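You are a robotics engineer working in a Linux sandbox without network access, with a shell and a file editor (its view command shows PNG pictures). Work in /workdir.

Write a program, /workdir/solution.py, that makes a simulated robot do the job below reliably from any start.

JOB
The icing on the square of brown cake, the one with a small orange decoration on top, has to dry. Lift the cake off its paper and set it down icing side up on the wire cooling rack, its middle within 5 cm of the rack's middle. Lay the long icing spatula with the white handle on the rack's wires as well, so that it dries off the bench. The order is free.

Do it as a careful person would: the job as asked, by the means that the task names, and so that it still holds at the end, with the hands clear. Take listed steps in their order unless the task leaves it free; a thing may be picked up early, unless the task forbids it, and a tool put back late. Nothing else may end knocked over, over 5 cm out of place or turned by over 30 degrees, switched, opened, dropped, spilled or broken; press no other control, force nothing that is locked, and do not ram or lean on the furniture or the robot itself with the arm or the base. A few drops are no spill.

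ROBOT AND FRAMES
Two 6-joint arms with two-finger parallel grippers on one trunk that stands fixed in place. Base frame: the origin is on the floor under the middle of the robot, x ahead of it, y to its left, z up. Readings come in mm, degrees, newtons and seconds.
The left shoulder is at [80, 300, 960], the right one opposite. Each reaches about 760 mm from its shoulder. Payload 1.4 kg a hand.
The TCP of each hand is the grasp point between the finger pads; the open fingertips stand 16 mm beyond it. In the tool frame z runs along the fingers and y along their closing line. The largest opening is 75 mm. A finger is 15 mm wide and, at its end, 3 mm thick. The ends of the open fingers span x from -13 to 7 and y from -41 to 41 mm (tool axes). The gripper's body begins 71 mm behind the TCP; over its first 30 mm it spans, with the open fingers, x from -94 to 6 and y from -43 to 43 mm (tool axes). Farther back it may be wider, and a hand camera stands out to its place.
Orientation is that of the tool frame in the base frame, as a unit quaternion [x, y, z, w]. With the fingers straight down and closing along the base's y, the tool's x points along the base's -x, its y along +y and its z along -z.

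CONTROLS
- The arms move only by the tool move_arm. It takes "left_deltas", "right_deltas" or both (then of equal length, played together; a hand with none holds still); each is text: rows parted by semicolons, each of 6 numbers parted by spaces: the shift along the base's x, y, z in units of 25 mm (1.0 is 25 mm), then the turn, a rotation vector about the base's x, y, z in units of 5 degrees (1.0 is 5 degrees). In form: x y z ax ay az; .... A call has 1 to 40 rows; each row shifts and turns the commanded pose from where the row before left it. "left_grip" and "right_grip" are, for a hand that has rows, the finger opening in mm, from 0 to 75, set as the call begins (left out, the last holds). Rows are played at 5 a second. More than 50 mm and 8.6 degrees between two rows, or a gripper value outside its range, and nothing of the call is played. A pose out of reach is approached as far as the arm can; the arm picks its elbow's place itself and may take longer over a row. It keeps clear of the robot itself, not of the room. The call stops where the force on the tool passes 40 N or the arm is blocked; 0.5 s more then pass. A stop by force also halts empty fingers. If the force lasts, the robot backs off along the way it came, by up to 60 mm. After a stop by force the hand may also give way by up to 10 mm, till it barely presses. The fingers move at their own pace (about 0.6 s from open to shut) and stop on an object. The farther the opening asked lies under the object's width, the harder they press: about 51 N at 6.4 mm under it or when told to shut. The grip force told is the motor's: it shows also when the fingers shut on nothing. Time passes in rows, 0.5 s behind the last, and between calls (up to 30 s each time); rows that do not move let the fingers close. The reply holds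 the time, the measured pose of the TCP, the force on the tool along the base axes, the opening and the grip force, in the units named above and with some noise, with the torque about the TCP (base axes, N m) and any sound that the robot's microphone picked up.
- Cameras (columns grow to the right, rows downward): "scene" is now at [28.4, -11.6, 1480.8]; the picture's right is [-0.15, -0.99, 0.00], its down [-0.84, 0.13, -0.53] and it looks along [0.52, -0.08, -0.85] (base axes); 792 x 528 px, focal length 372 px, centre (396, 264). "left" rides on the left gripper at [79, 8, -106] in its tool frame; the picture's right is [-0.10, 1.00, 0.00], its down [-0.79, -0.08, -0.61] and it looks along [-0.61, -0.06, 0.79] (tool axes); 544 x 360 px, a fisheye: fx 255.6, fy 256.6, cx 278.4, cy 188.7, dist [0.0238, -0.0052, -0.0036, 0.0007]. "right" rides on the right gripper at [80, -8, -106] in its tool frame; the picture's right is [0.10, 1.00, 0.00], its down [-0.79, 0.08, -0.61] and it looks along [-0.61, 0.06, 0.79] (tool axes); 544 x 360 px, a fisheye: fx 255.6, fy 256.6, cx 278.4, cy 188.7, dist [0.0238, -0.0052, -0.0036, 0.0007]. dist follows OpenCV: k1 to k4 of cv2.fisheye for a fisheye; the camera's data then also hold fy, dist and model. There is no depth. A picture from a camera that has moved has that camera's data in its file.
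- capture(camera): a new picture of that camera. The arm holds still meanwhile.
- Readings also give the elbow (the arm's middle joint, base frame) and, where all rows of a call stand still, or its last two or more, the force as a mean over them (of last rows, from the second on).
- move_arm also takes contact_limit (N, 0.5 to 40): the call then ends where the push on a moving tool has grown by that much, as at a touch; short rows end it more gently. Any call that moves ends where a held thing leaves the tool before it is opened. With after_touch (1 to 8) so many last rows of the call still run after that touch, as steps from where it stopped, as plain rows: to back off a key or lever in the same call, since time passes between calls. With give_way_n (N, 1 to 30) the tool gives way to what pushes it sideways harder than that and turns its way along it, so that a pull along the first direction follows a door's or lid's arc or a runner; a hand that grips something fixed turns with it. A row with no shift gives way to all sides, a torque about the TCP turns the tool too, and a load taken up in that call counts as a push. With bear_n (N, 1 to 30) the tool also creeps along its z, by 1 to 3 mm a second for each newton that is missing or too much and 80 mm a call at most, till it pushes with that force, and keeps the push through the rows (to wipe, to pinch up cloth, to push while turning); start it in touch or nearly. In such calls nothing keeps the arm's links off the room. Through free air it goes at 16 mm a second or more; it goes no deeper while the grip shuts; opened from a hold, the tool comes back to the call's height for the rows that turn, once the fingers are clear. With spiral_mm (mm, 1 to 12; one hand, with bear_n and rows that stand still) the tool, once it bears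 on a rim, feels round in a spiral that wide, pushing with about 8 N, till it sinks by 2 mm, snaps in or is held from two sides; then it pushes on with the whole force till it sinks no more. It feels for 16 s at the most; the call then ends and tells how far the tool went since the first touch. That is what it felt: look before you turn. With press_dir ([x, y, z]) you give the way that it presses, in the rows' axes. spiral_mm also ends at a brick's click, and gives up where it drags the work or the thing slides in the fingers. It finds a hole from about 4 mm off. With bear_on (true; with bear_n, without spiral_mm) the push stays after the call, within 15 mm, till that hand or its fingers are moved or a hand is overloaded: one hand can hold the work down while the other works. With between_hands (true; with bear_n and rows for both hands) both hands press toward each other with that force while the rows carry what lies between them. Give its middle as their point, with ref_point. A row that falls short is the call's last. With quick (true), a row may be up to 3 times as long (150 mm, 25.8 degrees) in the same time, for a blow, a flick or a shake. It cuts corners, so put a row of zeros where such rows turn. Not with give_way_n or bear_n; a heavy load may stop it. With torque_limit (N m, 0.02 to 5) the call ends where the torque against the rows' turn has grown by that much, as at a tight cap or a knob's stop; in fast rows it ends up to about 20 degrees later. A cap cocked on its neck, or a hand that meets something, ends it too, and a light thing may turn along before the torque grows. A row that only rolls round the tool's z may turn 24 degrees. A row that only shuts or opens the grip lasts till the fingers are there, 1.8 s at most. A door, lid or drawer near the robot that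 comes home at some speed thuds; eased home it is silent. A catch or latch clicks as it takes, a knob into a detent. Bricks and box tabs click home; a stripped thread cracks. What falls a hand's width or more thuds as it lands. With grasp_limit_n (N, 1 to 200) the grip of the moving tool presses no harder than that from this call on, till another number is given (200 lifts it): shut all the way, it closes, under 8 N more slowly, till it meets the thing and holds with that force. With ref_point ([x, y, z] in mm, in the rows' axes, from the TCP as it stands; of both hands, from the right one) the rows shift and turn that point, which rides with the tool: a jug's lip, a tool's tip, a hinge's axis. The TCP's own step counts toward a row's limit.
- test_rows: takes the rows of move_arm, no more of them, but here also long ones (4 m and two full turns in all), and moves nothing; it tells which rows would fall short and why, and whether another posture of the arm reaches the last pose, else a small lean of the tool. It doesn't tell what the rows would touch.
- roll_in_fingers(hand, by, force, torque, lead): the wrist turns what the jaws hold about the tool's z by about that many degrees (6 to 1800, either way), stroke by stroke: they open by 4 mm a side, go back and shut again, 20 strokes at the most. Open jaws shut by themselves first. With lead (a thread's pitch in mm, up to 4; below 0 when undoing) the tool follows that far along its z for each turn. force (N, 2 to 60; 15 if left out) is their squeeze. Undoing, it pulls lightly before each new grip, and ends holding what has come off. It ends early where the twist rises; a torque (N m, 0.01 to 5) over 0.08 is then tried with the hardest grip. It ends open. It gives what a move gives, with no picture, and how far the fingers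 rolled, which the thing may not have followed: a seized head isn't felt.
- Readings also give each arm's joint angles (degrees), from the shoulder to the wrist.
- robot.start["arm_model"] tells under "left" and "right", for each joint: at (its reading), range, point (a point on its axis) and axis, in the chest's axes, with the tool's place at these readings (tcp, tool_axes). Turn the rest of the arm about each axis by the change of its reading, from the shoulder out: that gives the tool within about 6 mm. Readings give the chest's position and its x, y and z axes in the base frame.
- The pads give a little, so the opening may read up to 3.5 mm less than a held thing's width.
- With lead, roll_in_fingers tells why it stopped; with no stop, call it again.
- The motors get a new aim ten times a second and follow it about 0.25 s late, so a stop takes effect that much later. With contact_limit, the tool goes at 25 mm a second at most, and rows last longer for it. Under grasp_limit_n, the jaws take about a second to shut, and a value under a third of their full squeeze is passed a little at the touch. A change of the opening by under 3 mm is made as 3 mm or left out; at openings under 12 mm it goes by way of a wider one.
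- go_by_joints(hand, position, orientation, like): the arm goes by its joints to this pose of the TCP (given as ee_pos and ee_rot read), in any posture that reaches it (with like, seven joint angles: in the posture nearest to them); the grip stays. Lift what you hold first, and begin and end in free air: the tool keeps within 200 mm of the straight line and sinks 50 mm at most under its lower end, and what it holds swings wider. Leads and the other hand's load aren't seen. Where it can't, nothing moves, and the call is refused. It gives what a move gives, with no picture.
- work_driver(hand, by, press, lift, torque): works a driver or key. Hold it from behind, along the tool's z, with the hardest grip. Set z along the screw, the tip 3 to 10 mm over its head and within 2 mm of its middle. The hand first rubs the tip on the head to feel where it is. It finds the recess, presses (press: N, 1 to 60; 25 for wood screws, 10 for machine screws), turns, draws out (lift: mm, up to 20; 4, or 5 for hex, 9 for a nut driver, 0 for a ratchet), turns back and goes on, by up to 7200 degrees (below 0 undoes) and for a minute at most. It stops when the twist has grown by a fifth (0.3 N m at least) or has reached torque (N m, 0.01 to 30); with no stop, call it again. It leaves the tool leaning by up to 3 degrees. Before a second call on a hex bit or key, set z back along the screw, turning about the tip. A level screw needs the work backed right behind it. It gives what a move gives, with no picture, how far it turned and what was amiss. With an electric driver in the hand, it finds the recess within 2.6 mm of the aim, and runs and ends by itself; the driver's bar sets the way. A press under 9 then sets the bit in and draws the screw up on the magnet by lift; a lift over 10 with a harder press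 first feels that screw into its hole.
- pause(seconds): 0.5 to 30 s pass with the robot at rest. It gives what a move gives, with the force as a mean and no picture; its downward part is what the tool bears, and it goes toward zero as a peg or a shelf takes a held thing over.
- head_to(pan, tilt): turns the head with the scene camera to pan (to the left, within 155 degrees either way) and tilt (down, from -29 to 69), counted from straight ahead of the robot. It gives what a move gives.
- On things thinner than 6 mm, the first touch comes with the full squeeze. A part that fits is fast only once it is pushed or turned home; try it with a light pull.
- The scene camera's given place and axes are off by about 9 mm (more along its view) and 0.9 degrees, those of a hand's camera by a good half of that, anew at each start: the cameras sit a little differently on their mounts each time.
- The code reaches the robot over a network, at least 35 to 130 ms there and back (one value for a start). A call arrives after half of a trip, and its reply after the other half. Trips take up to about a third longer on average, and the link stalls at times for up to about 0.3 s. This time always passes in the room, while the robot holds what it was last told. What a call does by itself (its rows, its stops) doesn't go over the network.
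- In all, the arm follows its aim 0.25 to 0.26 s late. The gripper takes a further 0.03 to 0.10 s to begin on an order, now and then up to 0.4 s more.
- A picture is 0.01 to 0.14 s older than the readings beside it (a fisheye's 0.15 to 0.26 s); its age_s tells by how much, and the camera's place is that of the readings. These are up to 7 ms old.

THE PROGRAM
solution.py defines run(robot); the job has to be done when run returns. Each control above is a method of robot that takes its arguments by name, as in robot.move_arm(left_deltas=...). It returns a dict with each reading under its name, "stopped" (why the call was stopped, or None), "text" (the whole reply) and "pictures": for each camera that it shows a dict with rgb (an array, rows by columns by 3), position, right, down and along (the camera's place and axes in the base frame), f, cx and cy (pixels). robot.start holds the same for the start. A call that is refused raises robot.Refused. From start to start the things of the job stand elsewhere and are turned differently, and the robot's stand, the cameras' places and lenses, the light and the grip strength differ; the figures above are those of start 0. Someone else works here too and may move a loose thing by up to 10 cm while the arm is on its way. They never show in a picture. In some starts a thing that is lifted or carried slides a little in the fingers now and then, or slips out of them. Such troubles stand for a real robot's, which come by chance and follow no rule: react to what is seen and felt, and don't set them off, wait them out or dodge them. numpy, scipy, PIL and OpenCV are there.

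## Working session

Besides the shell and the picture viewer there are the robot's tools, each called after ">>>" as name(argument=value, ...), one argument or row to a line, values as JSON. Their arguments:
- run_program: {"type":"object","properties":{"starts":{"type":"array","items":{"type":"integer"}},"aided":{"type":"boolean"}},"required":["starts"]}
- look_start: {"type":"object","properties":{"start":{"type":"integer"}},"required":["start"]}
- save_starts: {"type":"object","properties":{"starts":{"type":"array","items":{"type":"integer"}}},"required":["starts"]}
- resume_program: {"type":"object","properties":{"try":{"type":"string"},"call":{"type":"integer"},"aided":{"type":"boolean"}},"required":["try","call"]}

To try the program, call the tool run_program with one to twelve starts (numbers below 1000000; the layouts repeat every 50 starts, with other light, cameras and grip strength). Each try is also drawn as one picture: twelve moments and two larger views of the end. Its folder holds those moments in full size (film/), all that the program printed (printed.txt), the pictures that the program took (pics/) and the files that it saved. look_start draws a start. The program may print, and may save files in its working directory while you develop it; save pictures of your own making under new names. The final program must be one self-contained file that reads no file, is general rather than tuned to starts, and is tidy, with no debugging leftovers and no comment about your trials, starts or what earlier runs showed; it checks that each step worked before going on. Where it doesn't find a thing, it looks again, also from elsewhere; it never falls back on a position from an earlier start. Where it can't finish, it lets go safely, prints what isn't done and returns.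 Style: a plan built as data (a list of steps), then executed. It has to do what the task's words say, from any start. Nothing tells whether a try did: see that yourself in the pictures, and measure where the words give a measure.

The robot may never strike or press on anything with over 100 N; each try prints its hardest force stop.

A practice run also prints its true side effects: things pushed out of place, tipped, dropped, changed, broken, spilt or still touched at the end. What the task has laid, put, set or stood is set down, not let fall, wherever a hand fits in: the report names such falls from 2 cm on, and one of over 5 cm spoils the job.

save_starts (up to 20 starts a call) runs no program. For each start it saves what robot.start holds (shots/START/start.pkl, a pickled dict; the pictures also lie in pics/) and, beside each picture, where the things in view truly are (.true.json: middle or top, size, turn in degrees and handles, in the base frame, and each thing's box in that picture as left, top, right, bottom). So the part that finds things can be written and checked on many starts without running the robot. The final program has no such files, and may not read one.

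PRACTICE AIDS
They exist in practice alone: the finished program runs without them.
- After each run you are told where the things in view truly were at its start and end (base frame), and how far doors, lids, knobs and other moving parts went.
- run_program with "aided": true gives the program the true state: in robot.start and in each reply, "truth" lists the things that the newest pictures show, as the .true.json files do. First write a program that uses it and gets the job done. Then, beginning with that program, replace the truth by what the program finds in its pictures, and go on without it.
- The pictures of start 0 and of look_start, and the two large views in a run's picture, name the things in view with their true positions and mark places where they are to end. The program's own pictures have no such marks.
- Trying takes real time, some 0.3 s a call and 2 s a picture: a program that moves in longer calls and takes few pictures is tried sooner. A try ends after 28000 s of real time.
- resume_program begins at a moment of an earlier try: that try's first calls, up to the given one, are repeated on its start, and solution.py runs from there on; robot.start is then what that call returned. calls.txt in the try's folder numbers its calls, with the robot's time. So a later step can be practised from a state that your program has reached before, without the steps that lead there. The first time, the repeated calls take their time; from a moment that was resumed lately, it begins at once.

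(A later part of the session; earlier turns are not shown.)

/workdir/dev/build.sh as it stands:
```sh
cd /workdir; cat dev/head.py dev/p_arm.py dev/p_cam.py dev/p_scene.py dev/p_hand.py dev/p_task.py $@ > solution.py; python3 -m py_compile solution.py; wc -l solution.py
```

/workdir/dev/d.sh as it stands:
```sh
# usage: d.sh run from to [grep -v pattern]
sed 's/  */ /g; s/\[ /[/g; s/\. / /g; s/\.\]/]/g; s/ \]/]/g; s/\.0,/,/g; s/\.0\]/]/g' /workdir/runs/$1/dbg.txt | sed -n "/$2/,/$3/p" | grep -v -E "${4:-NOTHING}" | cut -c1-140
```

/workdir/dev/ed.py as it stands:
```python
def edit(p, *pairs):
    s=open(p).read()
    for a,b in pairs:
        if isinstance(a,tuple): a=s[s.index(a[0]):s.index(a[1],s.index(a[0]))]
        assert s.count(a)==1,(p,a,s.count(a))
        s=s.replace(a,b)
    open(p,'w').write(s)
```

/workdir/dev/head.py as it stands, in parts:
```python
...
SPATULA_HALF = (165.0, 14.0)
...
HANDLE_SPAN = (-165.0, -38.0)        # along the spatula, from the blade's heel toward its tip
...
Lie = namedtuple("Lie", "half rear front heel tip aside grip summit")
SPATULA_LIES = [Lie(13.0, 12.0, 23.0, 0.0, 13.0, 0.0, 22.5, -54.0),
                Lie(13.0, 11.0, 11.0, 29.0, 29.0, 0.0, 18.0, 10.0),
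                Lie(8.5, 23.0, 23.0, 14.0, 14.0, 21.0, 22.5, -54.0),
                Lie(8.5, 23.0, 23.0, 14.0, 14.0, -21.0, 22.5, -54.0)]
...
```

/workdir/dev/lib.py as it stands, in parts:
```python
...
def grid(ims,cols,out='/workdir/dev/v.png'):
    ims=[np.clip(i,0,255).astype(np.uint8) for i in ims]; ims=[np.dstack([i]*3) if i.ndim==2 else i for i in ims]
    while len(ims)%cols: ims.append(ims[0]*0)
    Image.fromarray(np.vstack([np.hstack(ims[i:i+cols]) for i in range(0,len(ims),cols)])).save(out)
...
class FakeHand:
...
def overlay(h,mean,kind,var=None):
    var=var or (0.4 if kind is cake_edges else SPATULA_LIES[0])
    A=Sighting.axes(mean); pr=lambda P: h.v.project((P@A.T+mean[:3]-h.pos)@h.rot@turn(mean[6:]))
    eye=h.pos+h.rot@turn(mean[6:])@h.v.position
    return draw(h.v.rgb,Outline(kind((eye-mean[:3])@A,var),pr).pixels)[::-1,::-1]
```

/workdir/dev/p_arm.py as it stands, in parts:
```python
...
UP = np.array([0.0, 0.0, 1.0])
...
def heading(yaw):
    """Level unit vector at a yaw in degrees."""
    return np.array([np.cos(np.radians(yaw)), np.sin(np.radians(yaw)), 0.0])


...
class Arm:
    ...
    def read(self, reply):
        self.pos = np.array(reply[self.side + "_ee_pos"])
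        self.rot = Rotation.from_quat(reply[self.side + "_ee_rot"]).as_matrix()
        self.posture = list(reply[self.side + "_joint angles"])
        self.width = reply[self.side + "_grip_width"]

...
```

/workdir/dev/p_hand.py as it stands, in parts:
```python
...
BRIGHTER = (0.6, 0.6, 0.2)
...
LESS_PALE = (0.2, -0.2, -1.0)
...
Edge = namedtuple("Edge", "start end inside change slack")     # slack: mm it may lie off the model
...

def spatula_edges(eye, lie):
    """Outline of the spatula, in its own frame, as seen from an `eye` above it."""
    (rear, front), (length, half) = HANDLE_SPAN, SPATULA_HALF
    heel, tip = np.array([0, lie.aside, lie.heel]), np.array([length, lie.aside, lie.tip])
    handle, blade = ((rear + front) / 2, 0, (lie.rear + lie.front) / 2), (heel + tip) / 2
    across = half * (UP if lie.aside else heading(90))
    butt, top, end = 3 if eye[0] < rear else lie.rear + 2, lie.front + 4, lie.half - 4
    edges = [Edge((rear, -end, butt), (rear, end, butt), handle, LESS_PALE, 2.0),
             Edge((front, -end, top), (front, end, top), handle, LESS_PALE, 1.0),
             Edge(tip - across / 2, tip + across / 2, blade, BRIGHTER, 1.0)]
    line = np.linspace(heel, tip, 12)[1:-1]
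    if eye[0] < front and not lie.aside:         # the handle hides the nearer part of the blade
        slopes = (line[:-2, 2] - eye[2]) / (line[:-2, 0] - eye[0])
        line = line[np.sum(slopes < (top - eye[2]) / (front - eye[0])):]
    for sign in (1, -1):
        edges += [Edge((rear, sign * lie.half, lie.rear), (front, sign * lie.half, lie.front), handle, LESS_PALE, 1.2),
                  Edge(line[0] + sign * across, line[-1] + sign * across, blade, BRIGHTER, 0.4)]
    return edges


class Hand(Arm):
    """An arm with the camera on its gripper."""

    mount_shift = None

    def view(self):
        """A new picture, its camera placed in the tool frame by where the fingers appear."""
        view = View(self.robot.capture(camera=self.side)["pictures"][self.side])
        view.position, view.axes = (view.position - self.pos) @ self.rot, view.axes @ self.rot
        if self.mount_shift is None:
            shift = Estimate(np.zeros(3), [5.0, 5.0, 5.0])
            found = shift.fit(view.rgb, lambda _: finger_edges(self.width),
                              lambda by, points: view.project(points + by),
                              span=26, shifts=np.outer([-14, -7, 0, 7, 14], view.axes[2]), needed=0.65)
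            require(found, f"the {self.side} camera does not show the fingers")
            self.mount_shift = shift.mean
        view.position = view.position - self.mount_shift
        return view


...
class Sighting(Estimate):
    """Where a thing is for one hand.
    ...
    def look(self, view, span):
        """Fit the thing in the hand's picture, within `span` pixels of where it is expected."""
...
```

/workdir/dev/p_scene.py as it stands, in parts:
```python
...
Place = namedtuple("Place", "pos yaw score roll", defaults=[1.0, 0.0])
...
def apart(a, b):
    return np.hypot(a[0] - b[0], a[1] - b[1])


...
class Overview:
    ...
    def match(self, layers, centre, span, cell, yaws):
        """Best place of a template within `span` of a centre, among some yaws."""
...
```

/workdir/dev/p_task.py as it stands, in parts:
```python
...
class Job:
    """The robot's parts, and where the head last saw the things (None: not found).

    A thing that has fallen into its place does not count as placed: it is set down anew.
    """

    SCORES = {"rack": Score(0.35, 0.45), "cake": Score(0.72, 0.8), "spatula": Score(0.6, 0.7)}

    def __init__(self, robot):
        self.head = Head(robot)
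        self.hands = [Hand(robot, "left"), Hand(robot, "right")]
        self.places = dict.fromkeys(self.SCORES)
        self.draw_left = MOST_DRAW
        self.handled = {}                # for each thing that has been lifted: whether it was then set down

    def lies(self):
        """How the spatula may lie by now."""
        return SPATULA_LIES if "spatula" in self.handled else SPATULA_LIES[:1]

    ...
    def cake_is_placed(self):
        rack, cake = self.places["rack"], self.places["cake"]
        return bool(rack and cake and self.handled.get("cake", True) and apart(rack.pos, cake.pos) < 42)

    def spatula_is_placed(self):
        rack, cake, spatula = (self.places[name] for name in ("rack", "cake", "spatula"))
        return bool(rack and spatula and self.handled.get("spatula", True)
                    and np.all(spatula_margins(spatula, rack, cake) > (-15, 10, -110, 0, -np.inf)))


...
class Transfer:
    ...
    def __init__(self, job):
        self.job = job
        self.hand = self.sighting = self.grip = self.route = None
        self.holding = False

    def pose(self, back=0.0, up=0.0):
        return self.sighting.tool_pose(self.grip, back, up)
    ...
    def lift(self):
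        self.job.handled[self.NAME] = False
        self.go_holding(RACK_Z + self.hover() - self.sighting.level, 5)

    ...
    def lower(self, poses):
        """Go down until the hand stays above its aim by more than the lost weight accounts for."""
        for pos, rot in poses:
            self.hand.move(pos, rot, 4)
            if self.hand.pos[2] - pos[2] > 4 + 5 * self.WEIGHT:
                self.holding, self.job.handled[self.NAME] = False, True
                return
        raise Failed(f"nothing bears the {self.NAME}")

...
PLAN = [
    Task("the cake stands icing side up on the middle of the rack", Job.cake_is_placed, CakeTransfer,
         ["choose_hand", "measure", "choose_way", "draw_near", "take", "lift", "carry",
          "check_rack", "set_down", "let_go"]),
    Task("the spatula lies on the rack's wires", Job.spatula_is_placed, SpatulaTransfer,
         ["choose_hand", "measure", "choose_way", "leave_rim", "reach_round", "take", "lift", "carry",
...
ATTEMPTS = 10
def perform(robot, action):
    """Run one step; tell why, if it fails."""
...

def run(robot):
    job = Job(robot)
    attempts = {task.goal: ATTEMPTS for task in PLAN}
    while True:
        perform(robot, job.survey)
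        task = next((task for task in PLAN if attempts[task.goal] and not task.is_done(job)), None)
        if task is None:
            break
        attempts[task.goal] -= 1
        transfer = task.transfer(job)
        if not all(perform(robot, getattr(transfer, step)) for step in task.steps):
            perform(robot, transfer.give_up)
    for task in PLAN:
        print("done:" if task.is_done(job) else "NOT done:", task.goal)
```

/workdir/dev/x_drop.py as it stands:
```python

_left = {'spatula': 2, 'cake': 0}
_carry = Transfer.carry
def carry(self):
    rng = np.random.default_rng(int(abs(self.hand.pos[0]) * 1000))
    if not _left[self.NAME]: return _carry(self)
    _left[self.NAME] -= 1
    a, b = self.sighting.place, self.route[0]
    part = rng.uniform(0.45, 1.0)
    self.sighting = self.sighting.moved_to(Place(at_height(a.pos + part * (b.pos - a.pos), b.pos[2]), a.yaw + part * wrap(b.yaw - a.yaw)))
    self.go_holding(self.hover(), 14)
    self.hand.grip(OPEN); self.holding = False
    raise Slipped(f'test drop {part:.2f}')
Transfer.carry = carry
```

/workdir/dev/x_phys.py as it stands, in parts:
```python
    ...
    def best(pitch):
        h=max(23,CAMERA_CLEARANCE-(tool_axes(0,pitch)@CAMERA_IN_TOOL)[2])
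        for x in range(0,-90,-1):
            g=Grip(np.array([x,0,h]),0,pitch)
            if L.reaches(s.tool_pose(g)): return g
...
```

```bash
cd /workdir; for s in 113 118 119 123 126 121; do echo == $s; sed 's/  */ /g; s/\[ /[/g' runs/036_start$s/dbg.txt | grep -v '^ mv' | awk '/^MEASURE|^LEAVE_RIM/{buf=""; on=1} /^(CHOOSE_WAY|REACH)/{on=0} on{buf=buf "\n" $0} /^FAILED/{if(on)print buf; on=0}' | cut -c1-150 | tail -n 18; done
```

```text
== 113
 grip (75.0,) 74.7
 look 107 0.44 [557.5 -280.4 907.5 0. 0. 1.1 1.6 1.2 -1.1] v2 2.73 rel [-64.1 0.5 92.6] [566.0, -279.0, 914.0]
FAILED

MEASURE call 115 
 look 118 0.65 [571.8 -275.6 898.3 -0. -0. -2.6 -1.8 1.5 -0.9] v0 0.69 rel [-146.5 -5.1 133.3] [566.0, -279.0, 914.0]
 look 118 0.53 [564.5 -272. 900. 0. 0. 1. 0. 0. 0. ] v1 0.40 rel [-139.3 0.3 131.6] [566.0, -279.0, 914.0]
 look 118 0.54 [564.5 -272. 900. 0. 0. 1. 0. 0. 0. ] v2 0.53 rel [-139.3 0.3 131.6] [566.0, -279.0, 914.0]
 look 118 0.84 [563.2 -273.6 910.2 0. 0. 0.8 -0. 0.6 -0.1] v3 0.53 rel [-138. 1.6 121.4] [566.0, -279.0, 914.0]
 spat [528. -298.5 900. ] -13 s0.63
 spat [532.5 -296. 900. ] -10 s0.64
 spat [359.5 -275.5 900. ] -178 s0.59
 spat [562. -269. 900.] 1 s0.76
 look 121 0.09 [571.8 -275.6 898.3 -0. -0. -2.6 -1.8 1.5 -0.9] v0 0.73 rel [-65. -0.4 91.9] [554.0, -332.0, 914.0]
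 look 121 0.28 [564.5 -272. 900. 0. 0. 1. 0. 0. 0. ] v1 0.61 rel [-57.7 -0.1 90.2] [554.0, -332.0, 914.0]
 look 121 0.21 [564.5 -272. 900. 0. 0. 1. 0. 0. 0. ] v2 0.69 rel [-57.7 -0.1 90.2] [554.0, -332.0, 914.0]
 look 121 0.26 [563.2 -273.6 910.2 0. 0. 0.8 -0. 0.6 -0.1] v3 0.73 rel [-56.4 1.4 80. ] [554.0, -332.0, 914.0]
FAILED
== 118
MEASURE call 80 
 look 83 0.77 [567.4 -211.1 883.4 0.1 -0. -29.9 3.3 -1.3 0.2] v0 0.88 rel [-183. 9.7 146.9] [537.0, -186.0, 914.0]
 look 83 0.64 [555.3 -195.1 874.6 -0. -0. -30.3 1. -1.6 2.5] v1 0.59 rel [-164.5 0.3 155.8] [537.0, -186.0, 914.0]
 look 83 0.84 [533.8 -189.2 907.4 -0. 0. -32.8 0.4 -1.7 1.2] v2 0.71 rel [-143.3 -0. 122.8] [537.0, -186.0, 914.0]
 look 83 0.49 [527. -190.5 900. 0. 0. -35. 0. 0. 0. ] v3 0.51 rel [-138.3 -0.6 130.3] [537.0, -186.0, 914.0]
 spat [560.5 -93.8 918. ] -119 s0.40
 spat [371. -56.5 900. ] 135 s0.42
 spat [538. -161.5 900. ] -21 s0.44
 spat [491.5 -169.5 900. ] -37 s0.46
 look 87 0.05 [567.4 -211.1 883.4 0.1 -0. -29.9 3.3 -1.3 0.2] v0 0.86 rel [-64.8 1. 94.7] [504.0, -253.0, 914.0]
 look 87 0.07 [555.3 -195.1 874.6 -0. -0. -30.3 1. -1.6 2.5] v1 0.57 rel [-46.3 -7.4 103.6] [504.0, -253.0, 914.0]
 look 87 0.01 [533.8 -189.2 907.4 -0. 0. -32.8 0.4 -1.7 1.2] v2 0.70 rel [-24.8 -2.6 70.7] [504.0, -253.0, 914.0]
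 look 87 0.60 [505.8 -214.1 906.2 0. 0. -31.6 1.5 -1.8 0.6] v3 0.85 rel [-14. 33.8 71.9] [504.0, -253.0, 914.0]
 look 89 0.02 [567.4 -211.1 883.4 0.1 -0. -29.9 3.3 -1.3 0.2] v0 0.87 rel [-107. -32.5 88.4] [504.0, -253.0, 914.0]
 look 89 0.03 [555.3 -195.1 874.6 -0. -0. -30.3 1. -1.6 2.5] v1 0.57 rel [-88.3 -41.2 97.3] [504.0, -253.0, 914.0]
 look 89 0.02 [533.8 -189.2 907.4 -0. 0. -32.8 0.4 -1.7 1.2] v2 0.67 rel [-65.2 -38.3 64.4] [504.0, -253.0, 914.0]
 look 89 0.40 [505.8 -214.1 906.2 0. 0. -31.6 1.5 -1.8 0.6] v3 0.97 rel [-55.1 -1. 65.6] [504.0, -253.0, 914.0]
FAILED
== 119

MEASURE call 83 
 look 86 0.96 [598.7 -254.3 897.6 0. -0.1 -22.7 1.1 5.6 -1.1] v0 1.00 rel [-111.7 -1.4 132.4] [625.0, -263.0, 915.0]
 look 86 1.00 [625.9 -262.8 902. 0. 0. -22.9 -0. 0.4 -0.4] v1 0.97 rel [-140.1 -4.5 127.9] [625.0, -263.0, 915.0]
 look 86 0.52 [623.5 -264. 900. 0. 0. -22. 0. 0. 0. ] v2 0.36 rel [-138.4 -0.4 129.9] [625.0, -263.0, 915.0]
 look 86 0.32 [623.5 -264. 900. 0. 0. -22. 0. 0. 0. ] v3 0.27 rel [-138.4 -0.4 129.9] [625.0, -263.0, 915.0]
 spat [431.5 -189.5 900. ] 160 s0.63
 spat [438. -190.5 900. ] 159 s0.63
 spat [618. -241.5 900. ] -13 s0.65
 spat [616.5 -249.5 900. ] -17 s0.62
 look 89 0.03 [598.7 -254.3 897.6 0. -0.1 -22.7 1.1 5.6 -1.1] v0 0.98 rel [-63.8 -0.8 91.6] [534.0, -280.0, 915.0]
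 look 89 0.05 [625.9 -262.8 902. 0. 0. -22.9 -0. 0.4 -0.4] v1 1.01 rel [-92.3 -3.7 87.2] [534.0, -280.0, 915.0]
 look 89 0.00 [623.5 -264. 900. 0. 0. -22. 0. 0. 0. ] v2 0.38 rel [-90.6 -0.4 89.2] [534.0, -280.0, 915.0]
 look 89 0.20 [623.5 -264. 900. 0. 0. -22. 0. 0. 0. ] v3 0.43 rel [-90.6 -0.4 89.2] [534.0, -280.0, 915.0]
FAILED
== 123

MEASURE call 81 
 look 84 0.60 [536.2 -144.7 874.2 0. -0.1 5.8 1.6 -0.1 0.3] v0 0.67 rel [-158.5 11.2 157.8] [520.0, -136.0, 914.0]
 look 84 0.65 [549.4 -142.7 878.7 -0. -0.1 4.6 0.2 1.4 0.7] v1 0.48 rel [-172.1 6.8 153.4] [520.0, -136.0, 914.0]
 look 84 0.78 [521.1 -145.5 901. -0. 0. 2.9 -0.8 -1.5 0.5] v2 0.58 rel [-143.9 3.1 130.9] [520.0, -136.0, 914.0]
 look 84 0.53 [517. -142.5 900. 0. 0. 3. 0. 0. 0. ] v3 0.49 rel [-140. 0.2 131.9] [520.0, -136.0, 914.0]
 spat [483.5 -148. 900. ] -1 s0.64
 spat [487.5 -146.5 900. ] 2 s0.59
 spat [478. -156. 900.] -6 s0.55
 spat [508.5 -138.5 900. ] 2 s0.49
 look 87 0.08 [536.2 -144.7 874.2 0. -0.1 5.8 1.6 -0.1 0.3] v0 0.66 rel [-63.5 -0.7 92.2] [557.0, -185.0, 914.0]
 look 87 0.13 [549.4 -142.7 878.7 -0. -0.1 4.6 0.2 1.4 0.7] v1 0.53 rel [-76.8 -3.1 87.8] [557.0, -185.0, 914.0]
 look 87 0.21 [521.1 -145.5 901. -0. 0. 2.9 -0.8 -1.5 0.5] v2 0.72 rel [-48.3 -4. 65.4] [557.0, -185.0, 914.0]
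 look 87 0.46 [517. -142.5 900. 0. 0. 3. 0. 0. 0. ] v3 0.81 rel [-44.4 -7.1 66.4] [557.0, -185.0, 914.0]
FAILED
== 126
MEASURE call 97 
 look 101 0.55 [471. -93. 900. 0. 0. -30. 0. 0. 0.] v0 0.68 rel [-138.8 -1.4 132.5] [470.0, -110.0, 914.0]
 look 101 0.61 [476.9 -131.2 887.5 0. -0. -32.8 -0.6 0.6 -2.1] v1 0.57 rel [-164.1 20.9 145.1] [470.0, -110.0, 914.0]
 look 101 0.53 [471. -93. 900. 0. 0. -30. 0. 0. 0.] v2 0.50 rel [-138.8 -1.4 132.5] [470.0, -110.0, 914.0]
 look 101 0.87 [461.9 -110.9 918.6 0. 0. -31.3 -0.4 1.1 -1.1] v3 0.75 rel [-140.4 15.6 113.8] [470.0, -110.0, 914.0]
 spat [429.5 -62.5 900. ] -26 s0.52
 spat [433. -65.5 900. ] -28 s0.47
 spat [967. 496. 900.] -153 s0.49
 spat [967. 496. 900.] -153 s0.49
 look 104 0.53 [488.9 -129. 884.7 -0. -0.1 -33.1 -2.4 4. -0.5] v0 1.04 rel [-96.8 -3.2 125.9] [470.0, -110.0, 914.0]
 look 104 0.42 [476.9 -131.2 887.5 0. -0. -32.8 -0.6 0.6 -2.1] v1 0.85 rel [-87.9 5.8 123. ] [470.0, -110.0, 914.0]
 look 104 0.41 [471. -93. 900. 0. 0. -30. 0. 0. 0.] v2 0.83 rel [-63.4 -20.1 110.5] [470.0, -110.0, 914.0]
 look 104 0.71 [461.5 -108.3 916.5 0. 0.1 -30.4 -0.4 1.9 -1.5] v3 1.27 rel [-62.9 -2.4 93.9] [470.0, -110.0, 914.0]
 look 107 0.03 [488.9 -129. 884.7 -0. -0.1 -33.1 -2.4 4. -0.5] v0 1.00 rel [-88.9 -0.5 98.6] [503.0, -176.0, 914.0]
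 look 107 0.05 [476.9 -131.2 887.5 0. -0. -32.8 -0.6 0.6 -2.1] v1 0.89 rel [-80. 8.4 95.7] [503.0, -176.0, 914.0]
 look 107 0.38 [471. -93. 900. 0. 0. -30. 0. 0. 0.] v2 1.08 rel [-55.4 -17.9 83.2] [503.0, -176.0, 914.0]
 look 107 0.03 [461.5 -108.3 916.5 0. 0.1 -30.4 -0.4 1.9 -1.5] v3 1.29 rel [-54.8 -0.1 66.7] [503.0, -176.0, 914.0]
FAILED
== 121

MEASURE call 138 
 look 142 0.62 [537.1 -203.4 880.7 -0. -0. -55.7 -2.2 -0.6 0.6] v0 0.73 rel [-167.2 10.3 155.4] [526.0, -186.0, 914.0]
 look 142 0.67 [533.5 -208.5 876.7 0. -0.1 -53.9 0.5 0.6 -1.2] v1 0.62 rel [-168.8 21.8 159.4] [526.0, -186.0, 914.0]
 look 142 0.50 [533. -172. 900. 0. 0. -54. 0. 0. 0.] v2 0.46 rel [-139.1 0.2 136. ] [526.0, -186.0, 914.0]
 look 142 0.87 [522.7 -173.5 901. -0. 0. -53.2 -0.7 -1.9 0.8] v3 0.71 rel [-134.3 11.2 135. ] [526.0, -186.0, 914.0]
 spat [534.5 -174.5 900. ] -54 s0.57
 spat [539. -175. 900.] -54 s0.57
 spat [408.5 -13.5 900. ] 129 s0.61
 spat [531.5 -172. 900. ] -54 s0.87
 look 145 0.13 [537.1 -203.4 880.7 -0. -0. -55.7 -2.2 -0.6 0.6] v0 0.80 rel [-84.8 -0.5 94.2] [502.0, -242.0, 914.0]
 look 145 0.17 [533.5 -208.5 876.7 0. -0.1 -53.9 0.5 0.6 -1.2] v1 0.65 rel [-86.7 8.2 98.3] [502.0, -242.0, 914.0]
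 look 145 0.22 [533. -172. 900. 0. 0. -54. 0. 0. 0.] v2 0.62 rel [-57. -13.1 74.9] [502.0, -242.0, 914.0]
 look 145 0.01 [522.7 -173.5 901. -0. 0. -53.2 -0.7 -1.9 0.8] v3 0.71 rel [-52.3 -3.2 73.9] [502.0, -242.0, 914.0]
FAILED
```

```bash
cd /workdir; cat > dev/t36.py <<'E'
import glob,re,numpy as np
Z={'cake':[], 'sp':[]}
for r in glob.glob('runs/03[234]_*'):
    k=None; first=True
    for l in open(r+'/dbg.txt'):
        if l.startswith('   way'): k='sp' if 'at=array([-' in l.replace(' ','') else 'cake'
        if l.startswith('LIFT') and k=='sp': break
        m=re.match(r'\s+look (\d+) ([\d.]+) \[(.*?)\]',l)
        if m: Z[k].append(float(m[3].split()[2]))
for k,z in Z.items(): print(k,len(z),np.percentile(z,[0,1,5,50,95,99,100]))
E
python3 dev/t36.py;  sh dev/d.sh 036_start113 '^GIVE_UP' '^FAILED' 'rack|cake \[' | head -50 | cut -c1-125
```

```text
cake 331 [881.9  882.8  885.9  900.5  914.55 915.67 916.3 ]
sp 141 [887.4  888.48 889.9  894.6  921.4  930.04 930.7 ]
 grip (np.float64(75.0),) 75.0
 mv 83 r [509.3 -250.5 1012.9] err [0.2 0.5 -1] [-0 -0.1 0.1] el 87.6 w 75.0 0.15
 mv 84 r [509.5 -250 1050] err [-0.3 0.2 -0.9] [0.1 0 0] el 77.8 w 75.0 0.15
 spat [366 -248 900] -179 s0.60
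 spat [370 -251 900] -179 s0.59
 spat [363.5 -241 900] 178 s0.60
 spat [565 -243 900] 2 s0.86
 way right Grip(at=array([-54 , 0 , 22.5]), yaw=0, pitch=35, back=0.0) ['[549.2 -219.4 918] 2 s1.00', '[548.1 -189.4 918] 2 s
MEASURE call 87 
 mv 89 r [426.1 -247.9 1032.5] err [-1.7 -0.1 -1.1] [0.1 0.5 -0] el 97.1 w 75.0 0.20
 look 90 0.55 [565 -243 900 0 0 2 0 0 0] v0 0.61 rel [-140.7 -0.1 131.4] [562, -249, 914]
 look 90 0.63 [585.2 -234.9 874.1 -0 -0.1 1.2 -0.7 -0.1 0.3] v1 0.56 rel [-160.9 -9.7 157.4] [562, -249, 914]
 look 90 0.89 [560 -242.4 911.3 0 0 1.5 0.4 -0 -0.5] v2 0.74 rel [-135.7 -2.1 120] [562, -249, 914]
 look 90 0.85 [559.2 -244.6 910.6 0 0 1.3 1.2 0.6 -1.3] v3 0.55 rel [-134.9 -0.4 120.8] [562, -249, 914]
 spat [535.5 -265.5 900] -11 s0.65
 spat [540.5 -262.5 900] -8 s0.64
 spat [547 -225.9 918] 6 s0.59
 spat [559.5 -240 900] 1 s0.74
 mv 92 r [496 -244.1 1003.8] err [-0.8 -0.2 -0.1] [-0 0.4 0.2] el 86.6 w 75.0 0.18
 look 93 0.66 [598.7 -239.6 871.8 0 -0.1 1.8 1.1 3.3 -0.8] v0 1.12 rel [-103.5 -1.3 132] [562, -249, 914]
 look 93 0.58 [585.7 -236.4 869.9 -0 -0.1 0.4 -0.7 0.9 1.2] v1 0.98 rel [-90.4 -7.3 133.9] [562, -249, 914]
 look 93 0.73 [558 -243.9 909.4 0 0 1 0.6 0.7 -0.7] v2 1.27 rel [-62.8 0.7 94.2] [562, -249, 914]
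 look 93 0.83 [556.6 -244.3 910 0 0 1.2 0.9 1.1 -1.1] v3 1.04 rel [-61.5 1.4 93.6] [562, -249, 914]
 mv 94 r [504 -244.9 977] err [-0.7 -0.4 0] [-0.2 0.4 -0.3] el 91.1 w 75.0 0.20
 look 95 0.55 [603.1 -243.1 871.1 0.1 -0.1 1.9 2.8 3.3 -2] v0 1.61 rel [-99.6 1.2 106.1] [562, -249, 914]
 look 95 0.59 [585.1 -238.3 871.8 -0.1 -0.1 0.4 -0.6 0.8 1.2] v1 1.40 rel [-81.7 -6.6 105.3] [562, -249, 914]
 look 95 0.90 [556.7 -245.3 907.8 0 0.1 0.9 0.9 1.1 -1] v2 1.86 rel [-53.4 0.9 69.1] [562, -249, 914]
 look 95 0.84 [554.8 -244.8 908.5 -0 0 1 0.4 1.7 -0.6] v3 1.52 rel [-51.6 0.4 68.5] [562, -249, 914]
 learn [559.5 -240 900] [556.7 -245.3 900] [-1 -0.2 -12.8 -0.1 0.4 0.2]
 spat [562 -248 900] 0 s0.70
 spat [568.5 -248.5 900] 2 s0.64
 spat [558 -254.5 900] -4 s0.70
 spat [562 -241.5 900] 4 s0.67
 way right Grip(at=array([-54 , 0 , 22.5]), yaw=0, pitch=35, back=0.0) ['[548.2 -220.4 918] 2 s1.00', '[547.1 -190.4 918] 2 s
LEAVE_RIM call 96 
 mv 97 r [502.7 -246.2 968.9] err [-2.1 -0.7 -4.1] [-0.2 1 -0] el 94.3 w 75.0 0.19
 mv 98 r [503.6 -245.9 970.5] err [0.5 1.7 1] [0.1 -0.1 0.4] el 93.5 w 75.0 0.12
 look 99 0.77 [556.3 -243.2 907.5 0 0.1 1.1 1.6 1.2 -1.1] v2 2.34 rel [-52.3 0 64] [562, -249, 914]
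 mv 100 r [502.4 -244.3 943.5] err [-1.2 -0.3 0.3] [0.1 0 0] el 99.7 w 54.9 0.10
 grip (0,) 16.2
 mv 103 r [501.8 -283.4 943.8] err [2.8 4.4 2.7] [0.7 -0.9 0.3] el 100.1 w 15.6 0.22
 grip (75,) 74.7
 mv 106 r [493.5 -281.6 1000] err [-0.1 0.5 0.1] [0 -0.2 0.2] el 91.6 w 74.7 0.21
 look 107 0.44 [557.5 -280.4 907.5 0 0 1.1 1.6 1.2 -1.1] v2 2.73 rel [-64.1 0.5 92.6] [566, -279, 914]
FAILED
 grip (np.float64(74.7),) 74.7
 mv 112 r [493.1 -281.5 1045.1] err [1 -0.4 -0.5] [0 0 0] el 79.9 w 74.7 0.21
 spat [367.5 -279 900] -179 s0.59
 spat [572.5 -278.5 900] 1 s0.59
 spat [564.5 -290.5 900] -8 s0.61
```

```bash
cd /workdir; python3 - <<'E'
s=open('dev/lib.py').read()
s+='''
def looks2(run):
    """list of (pic, call, [(variant index or None, share, mean)])"""
    pics=sorted(f for f in glob.glob(run+'/pics/*.png') if 'scene' not in f and '/000_' not in f)
    L={}
    for l in open(run+'/dbg.txt'):
        m=re.match(r'\\s+look (\\d+) ([\\d.]+) \\[(.*?)\\] *(?:v(\\d))?',l)
        if m: L.setdefault(int(m[1]),[]).append((int(m[4]) if m[4] else None,float(m[2]),np.array(m[3].split(),float)))
    assert len(pics)==len(L),(len(pics),len(L))
    return [(f,c,v) for f,(c,v) in zip(pics,L.items())]
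'''
open('dev/lib.py','w').write(s)
E
cat > dev/t37.py <<'E'
exec(open('dev/lib.py').read())
ims=[]
for a in sys.argv[1:]:
    r,c,v=a.split(':'); c=int(c); v=int(v)
    f,_,L=next(x for x in looks2('runs/'+r) if x[1]==c)
    h=FakeHand(f); im=overlay(h,L[v][2],spatula_edges,SPATULA_LIES[v])
    ims.append(im[60:720,330:770])
grid(ims,min(4,len(ims)))
E
python3 dev/t37.py 036_start113:93:2 036_start113:93:3 036_start126:104:3 036_start118:83:2
```

```text
Traceback (most recent call last):
  File "/workdir/dev/t37.py", line 6, in <module>
    h=FakeHand(f); im=overlay(h,L[v][2],spatula_edges,SPATULA_LIES[v])
  File "<string>", line 56, in __init__
  File "<string>", line 36, in toolview
  File "<string>", line 31, in cam_in_tool
FileNotFoundError: [Errno 2] No such file or directory: '/workdir/shots/113/start.pkl'
```

View /workdir/dev/v.png

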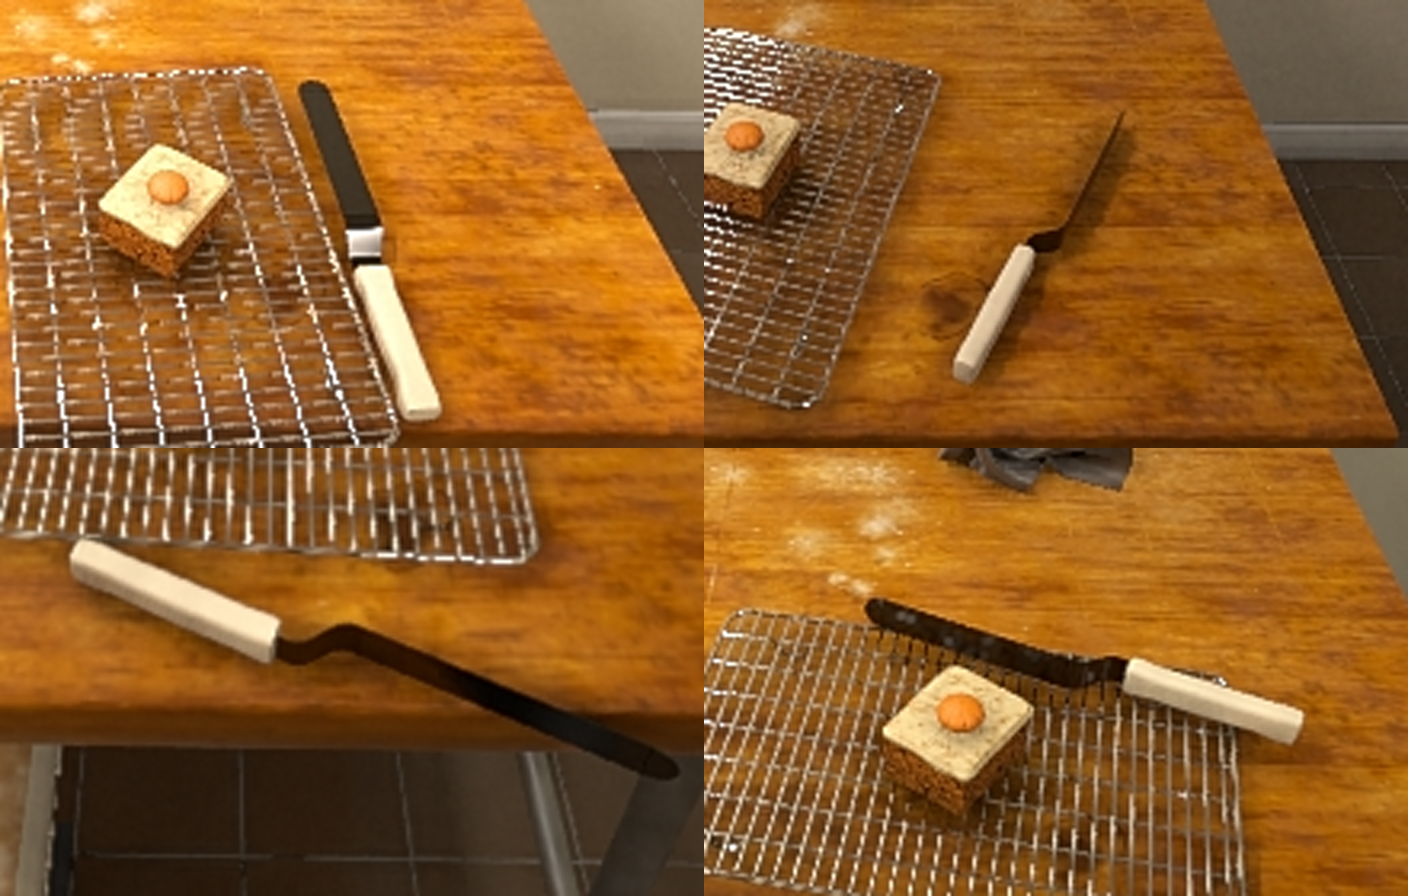

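>>> save_starts(
  starts=[113,118,119,121,122,123,124,126,128,130,132,133],
)

```text
shots/113: start.pkl, pics/000_scene.true.json, pics/000_right.true.json, pics/000_left.true.json
shots/118: start.pkl, pics/000_scene.true.json, pics/000_right.true.json, pics/000_left.true.json
shots/119: start.pkl, pics/000_scene.true.json, pics/000_right.true.json, pics/000_left.true.json
shots/121: start.pkl, pics/000_scene.true.json, pics/000_right.true.json, pics/000_left.true.json
shots/122: start.pkl, pics/000_scene.true.json, pics/000_right.true.json, pics/000_left.true.json
shots/123: start.pkl, pics/000_scene.true.json, pics/000_right.true.json, pics/000_left.true.json
shots/124: start.pkl, pics/000_scene.true.json, pics/000_right.true.json, pics/000_left.true.json
shots/126: start.pkl, pics/000_scene.true.json, pics/000_right.true.json, pics/000_left.true.json
shots/128: start.pkl, pics/000_scene.true.json, pics/000_right.true.json, pics/000_left.true.json
shots/130: start.pkl, pics/000_scene.true.json, pics/000_right.true.json, pics/000_left.true.json
shots/132: start.pkl, pics/000_scene.true.json, pics/000_right.true.json, pics/000_left.true.json
shots/133: start.pkl, pics/000_scene.true.json, pics/000_right.true.json, pics/000_left.true.json
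```

```bash
cd /workdir; python3 dev/t37.py 036_start113:93:2 036_start113:93:3 036_start126:104:3 036_start118:83:2
```

```text
(no output)
```

View /workdir/dev/v.png

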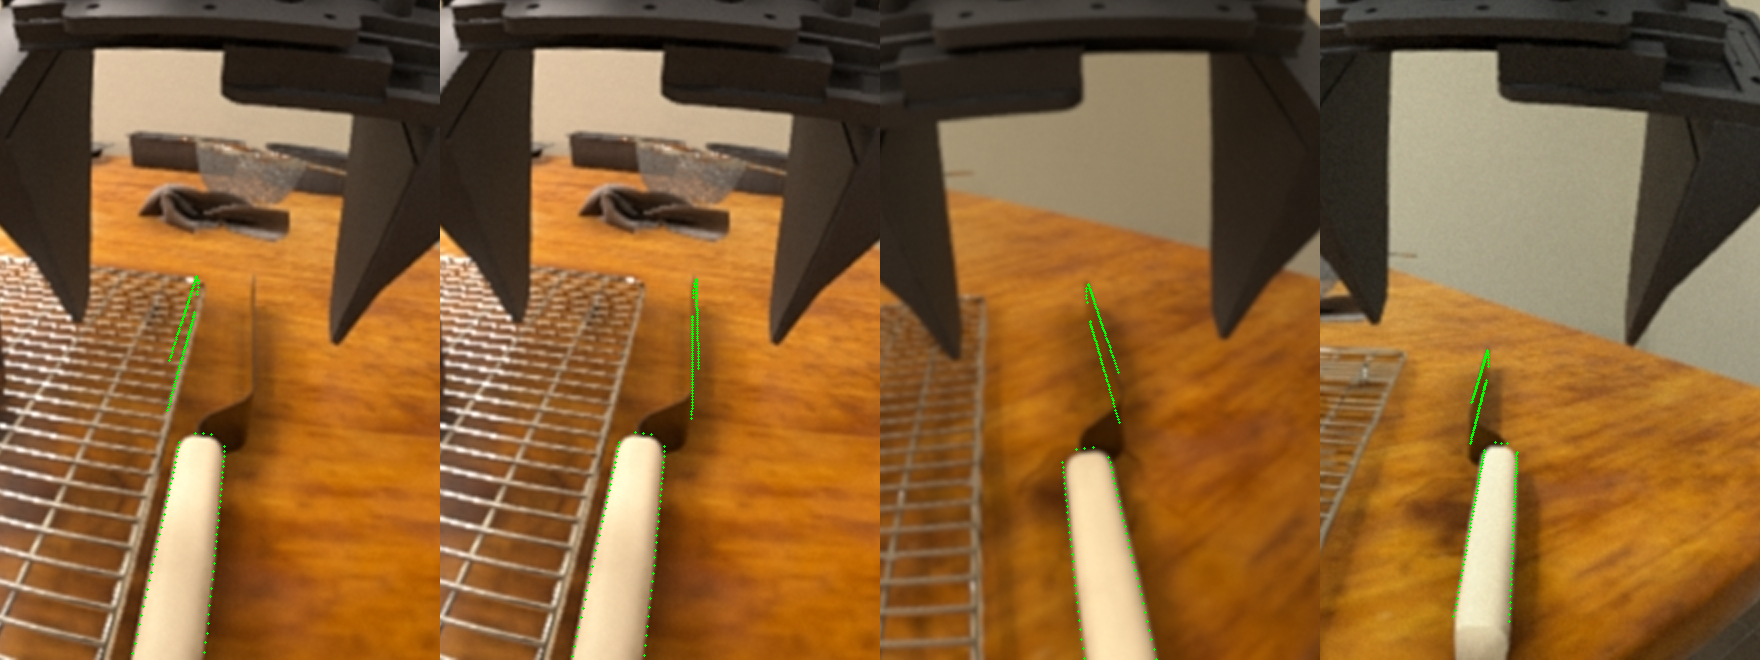

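```bash
cd /workdir; cat > dev/t38.py <<'E'
exec(open('dev/lib.py').read())
from multiprocessing import Pool
cv2.setNumThreads(1)
def seqs(run):
    P={c:f for f,c,L in looks2(run)}; out=[]; sec=''; cur=None
    for l in open(run+'/dbg.txt'):
        if l[0]!=' ':
            sec=l.split()[0]
            if sec=='SURVEY': best=None; cur=None
        m=re.match(r'\s+spat \[(.*?)\] (\S+) s(\S+)',l)
        if m and sec=='SURVEY' and (best is None or float(m[3])>best.score): best=Place(np.array(m[1].split(),float),float(m[2]),float(m[3]))
        m=re.match(r'\s+look (\d+) .*\] v3 .*\] \[(.*?)\]',l)
        if m and sec=='MEASURE':
            t=[round(float(v)) for v in m[2].split(',')]
            if cur is None: cur=dict(run=run,place=best,pics=[],t=t,w=0,c=int(m[1])); out.append(cur)
            if apart(t,cur['t'])<5: cur['pics'].append(P[int(m[1])])
        if cur and l.startswith('   grip (0') : cur['w']=float(l.split()[-1])
    return out
def go(q):
    R=None; o=''
    for i,f in enumerate(q['pics']):
        h=FakeHand(f)
        if R is None: R=[Sighting(h,q['place'],spatula_edges,v) for v in SPATULA_LIES]; R[0].score+=BONUS
        ok=[]
        for k,s in enumerate(R):
            s.hand=h
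            if s.look(h.v,20 if i else 60): ok.append(k)
        b=max(ok,key=lambda k:R[k].score,default=None); o+='-' if b is None else str(b)
    b=b or 0
    return f"{q['run'][-3:]}:{q['c']} z{q['t'][2]} w{q['w']:.0f} {o} z{R[b].mean[2]:.0f} sh{R[b].share:.2f} d{apart(R[b].mean,q['t']):.0f} "+' '.join(f'{s.score:.1f}' for s in R)
BONUS=0.15
Q=[q for r in sorted(glob.glob(f'runs/{sys.argv[1]}_*')) for q in seqs(r)]
with Pool(4) as p: print(*p.map(go,Q),sep='\n')
E
nproc; time python3 dev/t38.py 036 > /tmp/a.txt
python3 - <<'E'
exec(open('dev/ed.py').read())
s=open('dev/head.py').read().replace('Lie(8.5,','Lie(9.2,'); open('dev/head.py','w').write(s)
edit('dev/p_hand.py',(('def spatula_edges','class Hand(Arm)'),'''def spatula_edges(eye, lie):
    """Outline of the spatula, in its own frame, as seen from an `eye` above it."""
    (rear, front), (length, half) = HANDLE_SPAN, SPATULA_HALF
    heel, tip = np.array([0, lie.aside, lie.heel]), np.array([length, lie.aside, lie.tip])
    handle, blade = ((rear + front) / 2, 0, (lie.rear + lie.front) / 2), (heel + tip) / 2
    butt, top, end = 3 if eye[0] < rear else lie.rear + 2, lie.front + 4, lie.half - 4
    edges = [Edge((rear, -end, butt), (rear, end, butt), handle, LESS_PALE, 2.0),
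             Edge((front, -end, top), (front, end, top), handle, LESS_PALE, 1.0)]
    edges += [Edge((rear, y, lie.rear), (front, y, lie.front), handle, LESS_PALE, 1.2) for y in (lie.half, -lie.half)]
    if lie.aside:                                # of a blade on edge, only the cranked neck shows
        neck = np.array([front / 2, 0, lie.heel])
        return edges + [Edge(corner, heel + half * UP, (neck + heel) / 2, BRIGHTER, 1.5)
                        for corner in (neck + half * UP, heel - half * UP)]
    line, across = np.linspace(heel, tip, 12)[1:-1], half * heading(90)
    if eye[0] < front:                           # the handle hides the nearer part of the blade
        slopes = (line[:-2, 2] - eye[2]) / (line[:-2, 0] - eye[0])
        line = line[np.sum(slopes < (top - eye[2]) / (front - eye[0])):]
    edges += [Edge(line[0] + side, line[-1] + side, blade, BRIGHTER, 0.4) for side in (across, -across)]
    return edges + [Edge(tip - across / 2, tip + across / 2, blade, BRIGHTER, 1.0)]


'''))
E
python3 dev/t38.py 036 > /tmp/b.txt; paste -d'|' /tmp/a.txt <(cut -d' ' -f4- /tmp/b.txt)
```

```text
2
113:90 z914 w16 222 z908 sh0.90 d6 1.7 1.4 1.9 1.5|333 z901 sh1.00 d6 1.7 1.4 1.7 2.4
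113:118 z914 w0 0 z898 sh0.66 d7 0.7 0.4 0.5 0.5|3 z903 sh1.00 d7 0.7 0.4 0.7 1.0
113:132 z914 w17 303 z906 sh0.86 d9 1.4 1.2 1.2 1.6|333 z900 sh1.00 d8 1.4 1.2 1.8 2.4
113:158 z914 w17 003 z906 sh0.76 d10 1.5 1.3 1.2 1.5|333 z900 sh1.00 d10 1.5 1.3 1.8 2.2
118:83 z914 w0 0 z882 sh0.81 d42 0.9 0.6 0.7 0.5|2 z902 sh0.98 d7 0.9 0.6 0.9 0.7
118:101 z914 w17 022 z905 sh0.77 d9 1.8 1.4 2.0 1.3|222 z900 sh1.00 d7 1.8 1.4 2.2 1.5
118:128 z914 w16 000 z896 sh0.67 d39 2.1 1.6 2.0 1.4|222 z904 sh1.00 d11 2.1 1.6 2.7 1.9
119:86 z915 w0 0 z898 sh0.96 d28 1.0 1.0 0.4 0.4|0 z898 sh0.96 d28 1.0 1.0 0.5 0.5
119:100 z915 w27 011 z902 sh1.00 d3 2.1 2.5 0.8 0.8|011 z902 sh1.00 d3 2.1 2.5 1.2 1.1
119:128 z915 w27 011 z902 sh1.00 d2 2.2 2.5 1.0 0.7|011 z902 sh1.00 d2 2.2 2.5 1.1 1.2
121:88 z915 w27 011 z892 sh0.92 d12 1.9 2.5 1.1 1.3|011 z892 sh0.92 d12 1.9 2.5 1.2 1.3
121:113 z915 w27 011 z892 sh1.00 d7 2.1 2.5 1.1 1.3|011 z892 sh1.00 d7 2.1 2.5 1.2 1.4
121:142 z914 w0 0 z881 sh0.62 d20 0.7 0.6 0.5 0.7|3 z896 sh1.00 d8 0.7 0.6 0.6 0.9
121:158 z914 w17 333 z895 sh0.84 d14 1.5 1.5 1.3 1.9|333 z892 sh1.00 d8 1.5 1.5 1.6 2.4
121:186 z914 w17 033 z898 sh0.77 d17 1.4 1.5 1.2 1.9|333 z893 sh1.00 d15 1.4 1.5 2.1 2.5
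122:69 z915 w27 000 z902 sh1.00 d3 2.4 1.7 1.2 1.1|000 z902 sh1.00 d3 2.4 1.7 1.4 1.3
122:96 z921 w27 000 z911 sh1.00 d3 2.5 2.0 1.1 0.9|000 z911 sh1.00 d3 2.5 2.0 1.3 1.1
122:122 z921 w27 000 z910 sh1.00 d3 2.4 2.0 1.1 1.1|000 z910 sh1.00 d3 2.4 2.0 1.3 1.3
122:150 z921 w27 000 z911 sh1.00 d3 2.5 2.0 1.1 0.8|000 z911 sh1.00 d3 2.5 2.0 1.2 1.2
122:178 z921 w27 000 z911 sh1.00 d3 2.5 2.1 1.1 0.8|000 z911 sh1.00 d3 2.5 2.1 1.3 1.3
122:201 z919 w27 000 z911 sh1.00 d3 2.5 2.0 0.8 1.1|000 z911 sh1.00 d3 2.5 2.0 1.3 1.0
122:232 z933 w27 000 z937 sh1.00 d8 2.4 1.9 1.1 1.0|000 z937 sh1.00 d8 2.4 1.9 1.4 1.4
122:266 z933 w27 000 z936 sh0.99 d11 2.7 1.8 1.5 1.3|000 z936 sh0.99 d11 2.7 1.8 1.4 1.3
123:84 z914 w0 0 z874 sh0.61 d18 0.7 0.5 0.6 0.5|2 z895 sh1.00 d11 0.7 0.5 1.0 0.7
123:99 z914 w17 002 z899 sh0.88 d7 1.7 1.5 1.8 1.1|222 z894 sh0.95 d6 1.7 1.5 2.2 1.8
123:126 z915 w27 011 z895 sh0.98 d3 2.0 2.5 0.6 0.8|011 z895 sh0.98 d3 2.0 2.5 1.3 1.2
126:73 z915 w27 011 z909 sh1.00 d14 2.2 2.6 0.7 1.1|011 z909 sh1.00 d14 2.2 2.6 1.2 1.5
126:101 z914 w0 33 z917 sh0.71 d9 1.0 0.8 0.8 1.3|33 z910 sh1.00 d3 1.0 0.8 1.2 1.6
126:118 z914 w17 303 z903 sh0.85 d8 1.4 1.0 1.1 1.5|333 z898 sh1.00 d8 1.4 1.0 1.6 2.2
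128:77 z915 w27 111 z931 sh1.00 d17 1.8 2.3 0.6 0.7|111 z931 sh1.00 d17 1.8 2.3 1.2 1.2
128:103 z915 w27 111 z906 sh0.94 d5 1.9 2.3 1.1 0.6|111 z906 sh0.94 d5 1.9 2.3 1.2 1.3
128:134 z915 w27 000 z906 sh1.00 d6 2.7 1.9 1.0 1.1|000 z906 sh1.00 d6 2.7 1.9 1.3 1.4
128:161 z915 w27 000 z903 sh1.00 d7 2.5 1.9 1.2 1.1|000 z903 sh1.00 d7 2.5 1.9 1.2 0.9
130:69 z933 w26 111 z914 sh0.91 d12 1.5 2.0 1.1 0.9|111 z914 sh0.91 d12 1.5 2.0 1.3 1.3
130:98 z934 w27 000 z912 sh0.75 d7 2.0 1.3 0.6 0.7|000 z912 sh0.75 d7 2.0 1.3 0.7 1.2
132:76 z919 w27 000 z913 sh1.00 d8 3.0 1.8 0.9 1.0|000 z913 sh1.00 d8 3.0 1.8 1.5 1.5
132:110 z921 w27 000 z910 sh1.00 d6 2.7 1.6 0.9 0.8|000 z910 sh1.00 d6 2.7 1.6 1.3 1.3
133:84 z915 w27 000 z892 sh1.00 d2 2.5 2.1 0.9 0.7|000 z892 sh1.00 d2 2.5 2.1 1.3 1.3
133:111 z915 w27 000 z893 sh1.00 d3 2.5 2.3 1.2 0.7|000 z893 sh1.00 d3 2.5 2.3 1.4 1.3
real	2m57.885s
user	5m43.949s
sys	0m6.156s
```

```bash
cd /workdir; grep -E "^   way|^   (rack|cake)" runs/036_start124/dbg.txt | grep -E "way" | tail -1 | cut -c1-200; tail -8 runs/036_start124/dbg.txt | cut -c1-100; cat dev/t19.py | head -20
```

```text
   way right Grip(at=array([-54. ,   0. ,  22.5]), yaw=0, pitch=51, back=0.0) ['[661.3 -78.5 918. ] 428 s1.00', '[633.4 -67.3 918. ] 428 s1.00']
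GIVE_UP call 88 
SURVEY call 88 
   rack [556.5 -52.  918. ] 80 s0.71
   cake [550.3 -54.3 918. ] 143 s1.07
   spat [ 630.8 -160.8  918. ] 75 s0.58
   spat [ 616.5 -374.5  900. ] -97 s0.58
   spat [ 629.3 -159.3  918. ] 73 s0.80
   spat [ 608.4 -154.5  918. ] 83 s0.71
exec(open('dev/lib.py').read())
class R: pass
np.set_printoptions(precision=0)
for s,d,T in shots():
    if any(k not in T for k in('cooling rack','pumpkin cake','icing spatula')): continue
    if s not in (6,8,12,14,15,16,22,24,27,28,30,31,34): continue
    r=R(); r.start=d; j=Job(r)
    P=lambda k,z,y=None: Place(at_height(T[k]['centre'],z),T[k].get('yaw',y))
    j.places=dict(rack=P('cooling rack',918),cake=P('pumpkin cake',900,10.5),spatula=P('icing spatula',900))
    t=time.time(); c=CakeTransfer(j); c.choose_hand(); c.choose_way()
    o=f"{s} {c.hand.side[0]} p{c.grip.pitch} h{c.grip.at[2]:.0f} draw {c.sighting.shortfall(c.grip)} miss {apart(c.route[0].pos,j.places['rack'].pos):.0f}"
    j.places['cake']=c.route[0]
    if not j.cake_is_placed():
        c=CakeTransfer(j); c.choose_hand(); c.choose_way(); j.places['cake']=c.route[0]; o+=f" then {c.hand.side[0]} p{c.grip.pitch} draw {c.sighting.shortfall(c.grip)}"
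    o+=f' {time.time()-t:.1f}s'; t=time.time()
    try:
        c=SpatulaTransfer(j); c.choose_hand(); c.choose_way()
        print(o,'|',c.hand.side[0],c.grip.at[0],c.grip[1:3],c.route[-1].roll,len(c.route),f"{j.places['spatula'].yaw:.0f}->{wrap(c.route[-1].yaw):.0f}",c.route[-1].pos[:2],c.route[-2].pos-c.route[-1].pos,spatula_margins(c.route[-1],j.places['rack'],j.places['cake']),f'{time.time()-t:.1f}s')
    except Failed as e: print(o,e)
```

```bash
cd /workdir; python3 - <<'E'
exec(open('dev/ed.py').read())
edit('dev/p_task.py',
('''    """The robot's parts, and where the head last saw the things (None: not found).

    A thing that has fallen into its place does not count as placed: it is set down anew.
    """
''','''    """The robot's parts, and where the head last saw the things (None: not found)."""
'''),
('''        self.handled = {}                # for each thing that has been lifted: whether it was then set down
''','''        self.lifted, self.not_set_down = set(), set()        # names of things
'''),
('if "spatula" in self.handled else','if "spatula" in self.lifted else'),
('rack and cake and self.handled.get("cake", True) and apart','rack and cake and apart'),
('''rack and spatula and self.handled.get("spatula", True)
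                    and np.all''','rack and spatula and np.all'),
('''        self.job.handled[self.NAME] = False
''','''        self.job.lifted.add(self.NAME)
        self.job.not_set_down.add(self.NAME)
'''),
('''                self.holding, self.job.handled[self.NAME] = False, True
''','''                self.holding = False
                self.job.not_set_down.discard(self.NAME)
'''),
(('def run(robot):','        if task is None'),'''def is_open(task, job):
    """A thing that has merely fallen into its place is set down anew."""
    return not task.is_done(job) or task.transfer.NAME in job.not_set_down


def run(robot):
    job = Job(robot)
    attempts = {task.goal: ATTEMPTS for task in PLAN}
    while True:
        perform(robot, job.survey)
        task = next((task for task in PLAN if attempts[task.goal] and is_open(task, job)), None)
'''),
('''"NOT done:", task.goal)
''','''"NOT done:", task.goal)
    for name in job.not_set_down:
        print(f"NOT set down: the {name} slipped and lies where it fell")
'''))
E
sed -i "s/_left = .*/_left = {'spatula': 0, 'cake': 1}/" dev/x_drop.py; sh dev/build.sh dev/x_dbg.py dev/x_drop.py; grep -n handled solution.py
```

```text
1248 solution.py
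```

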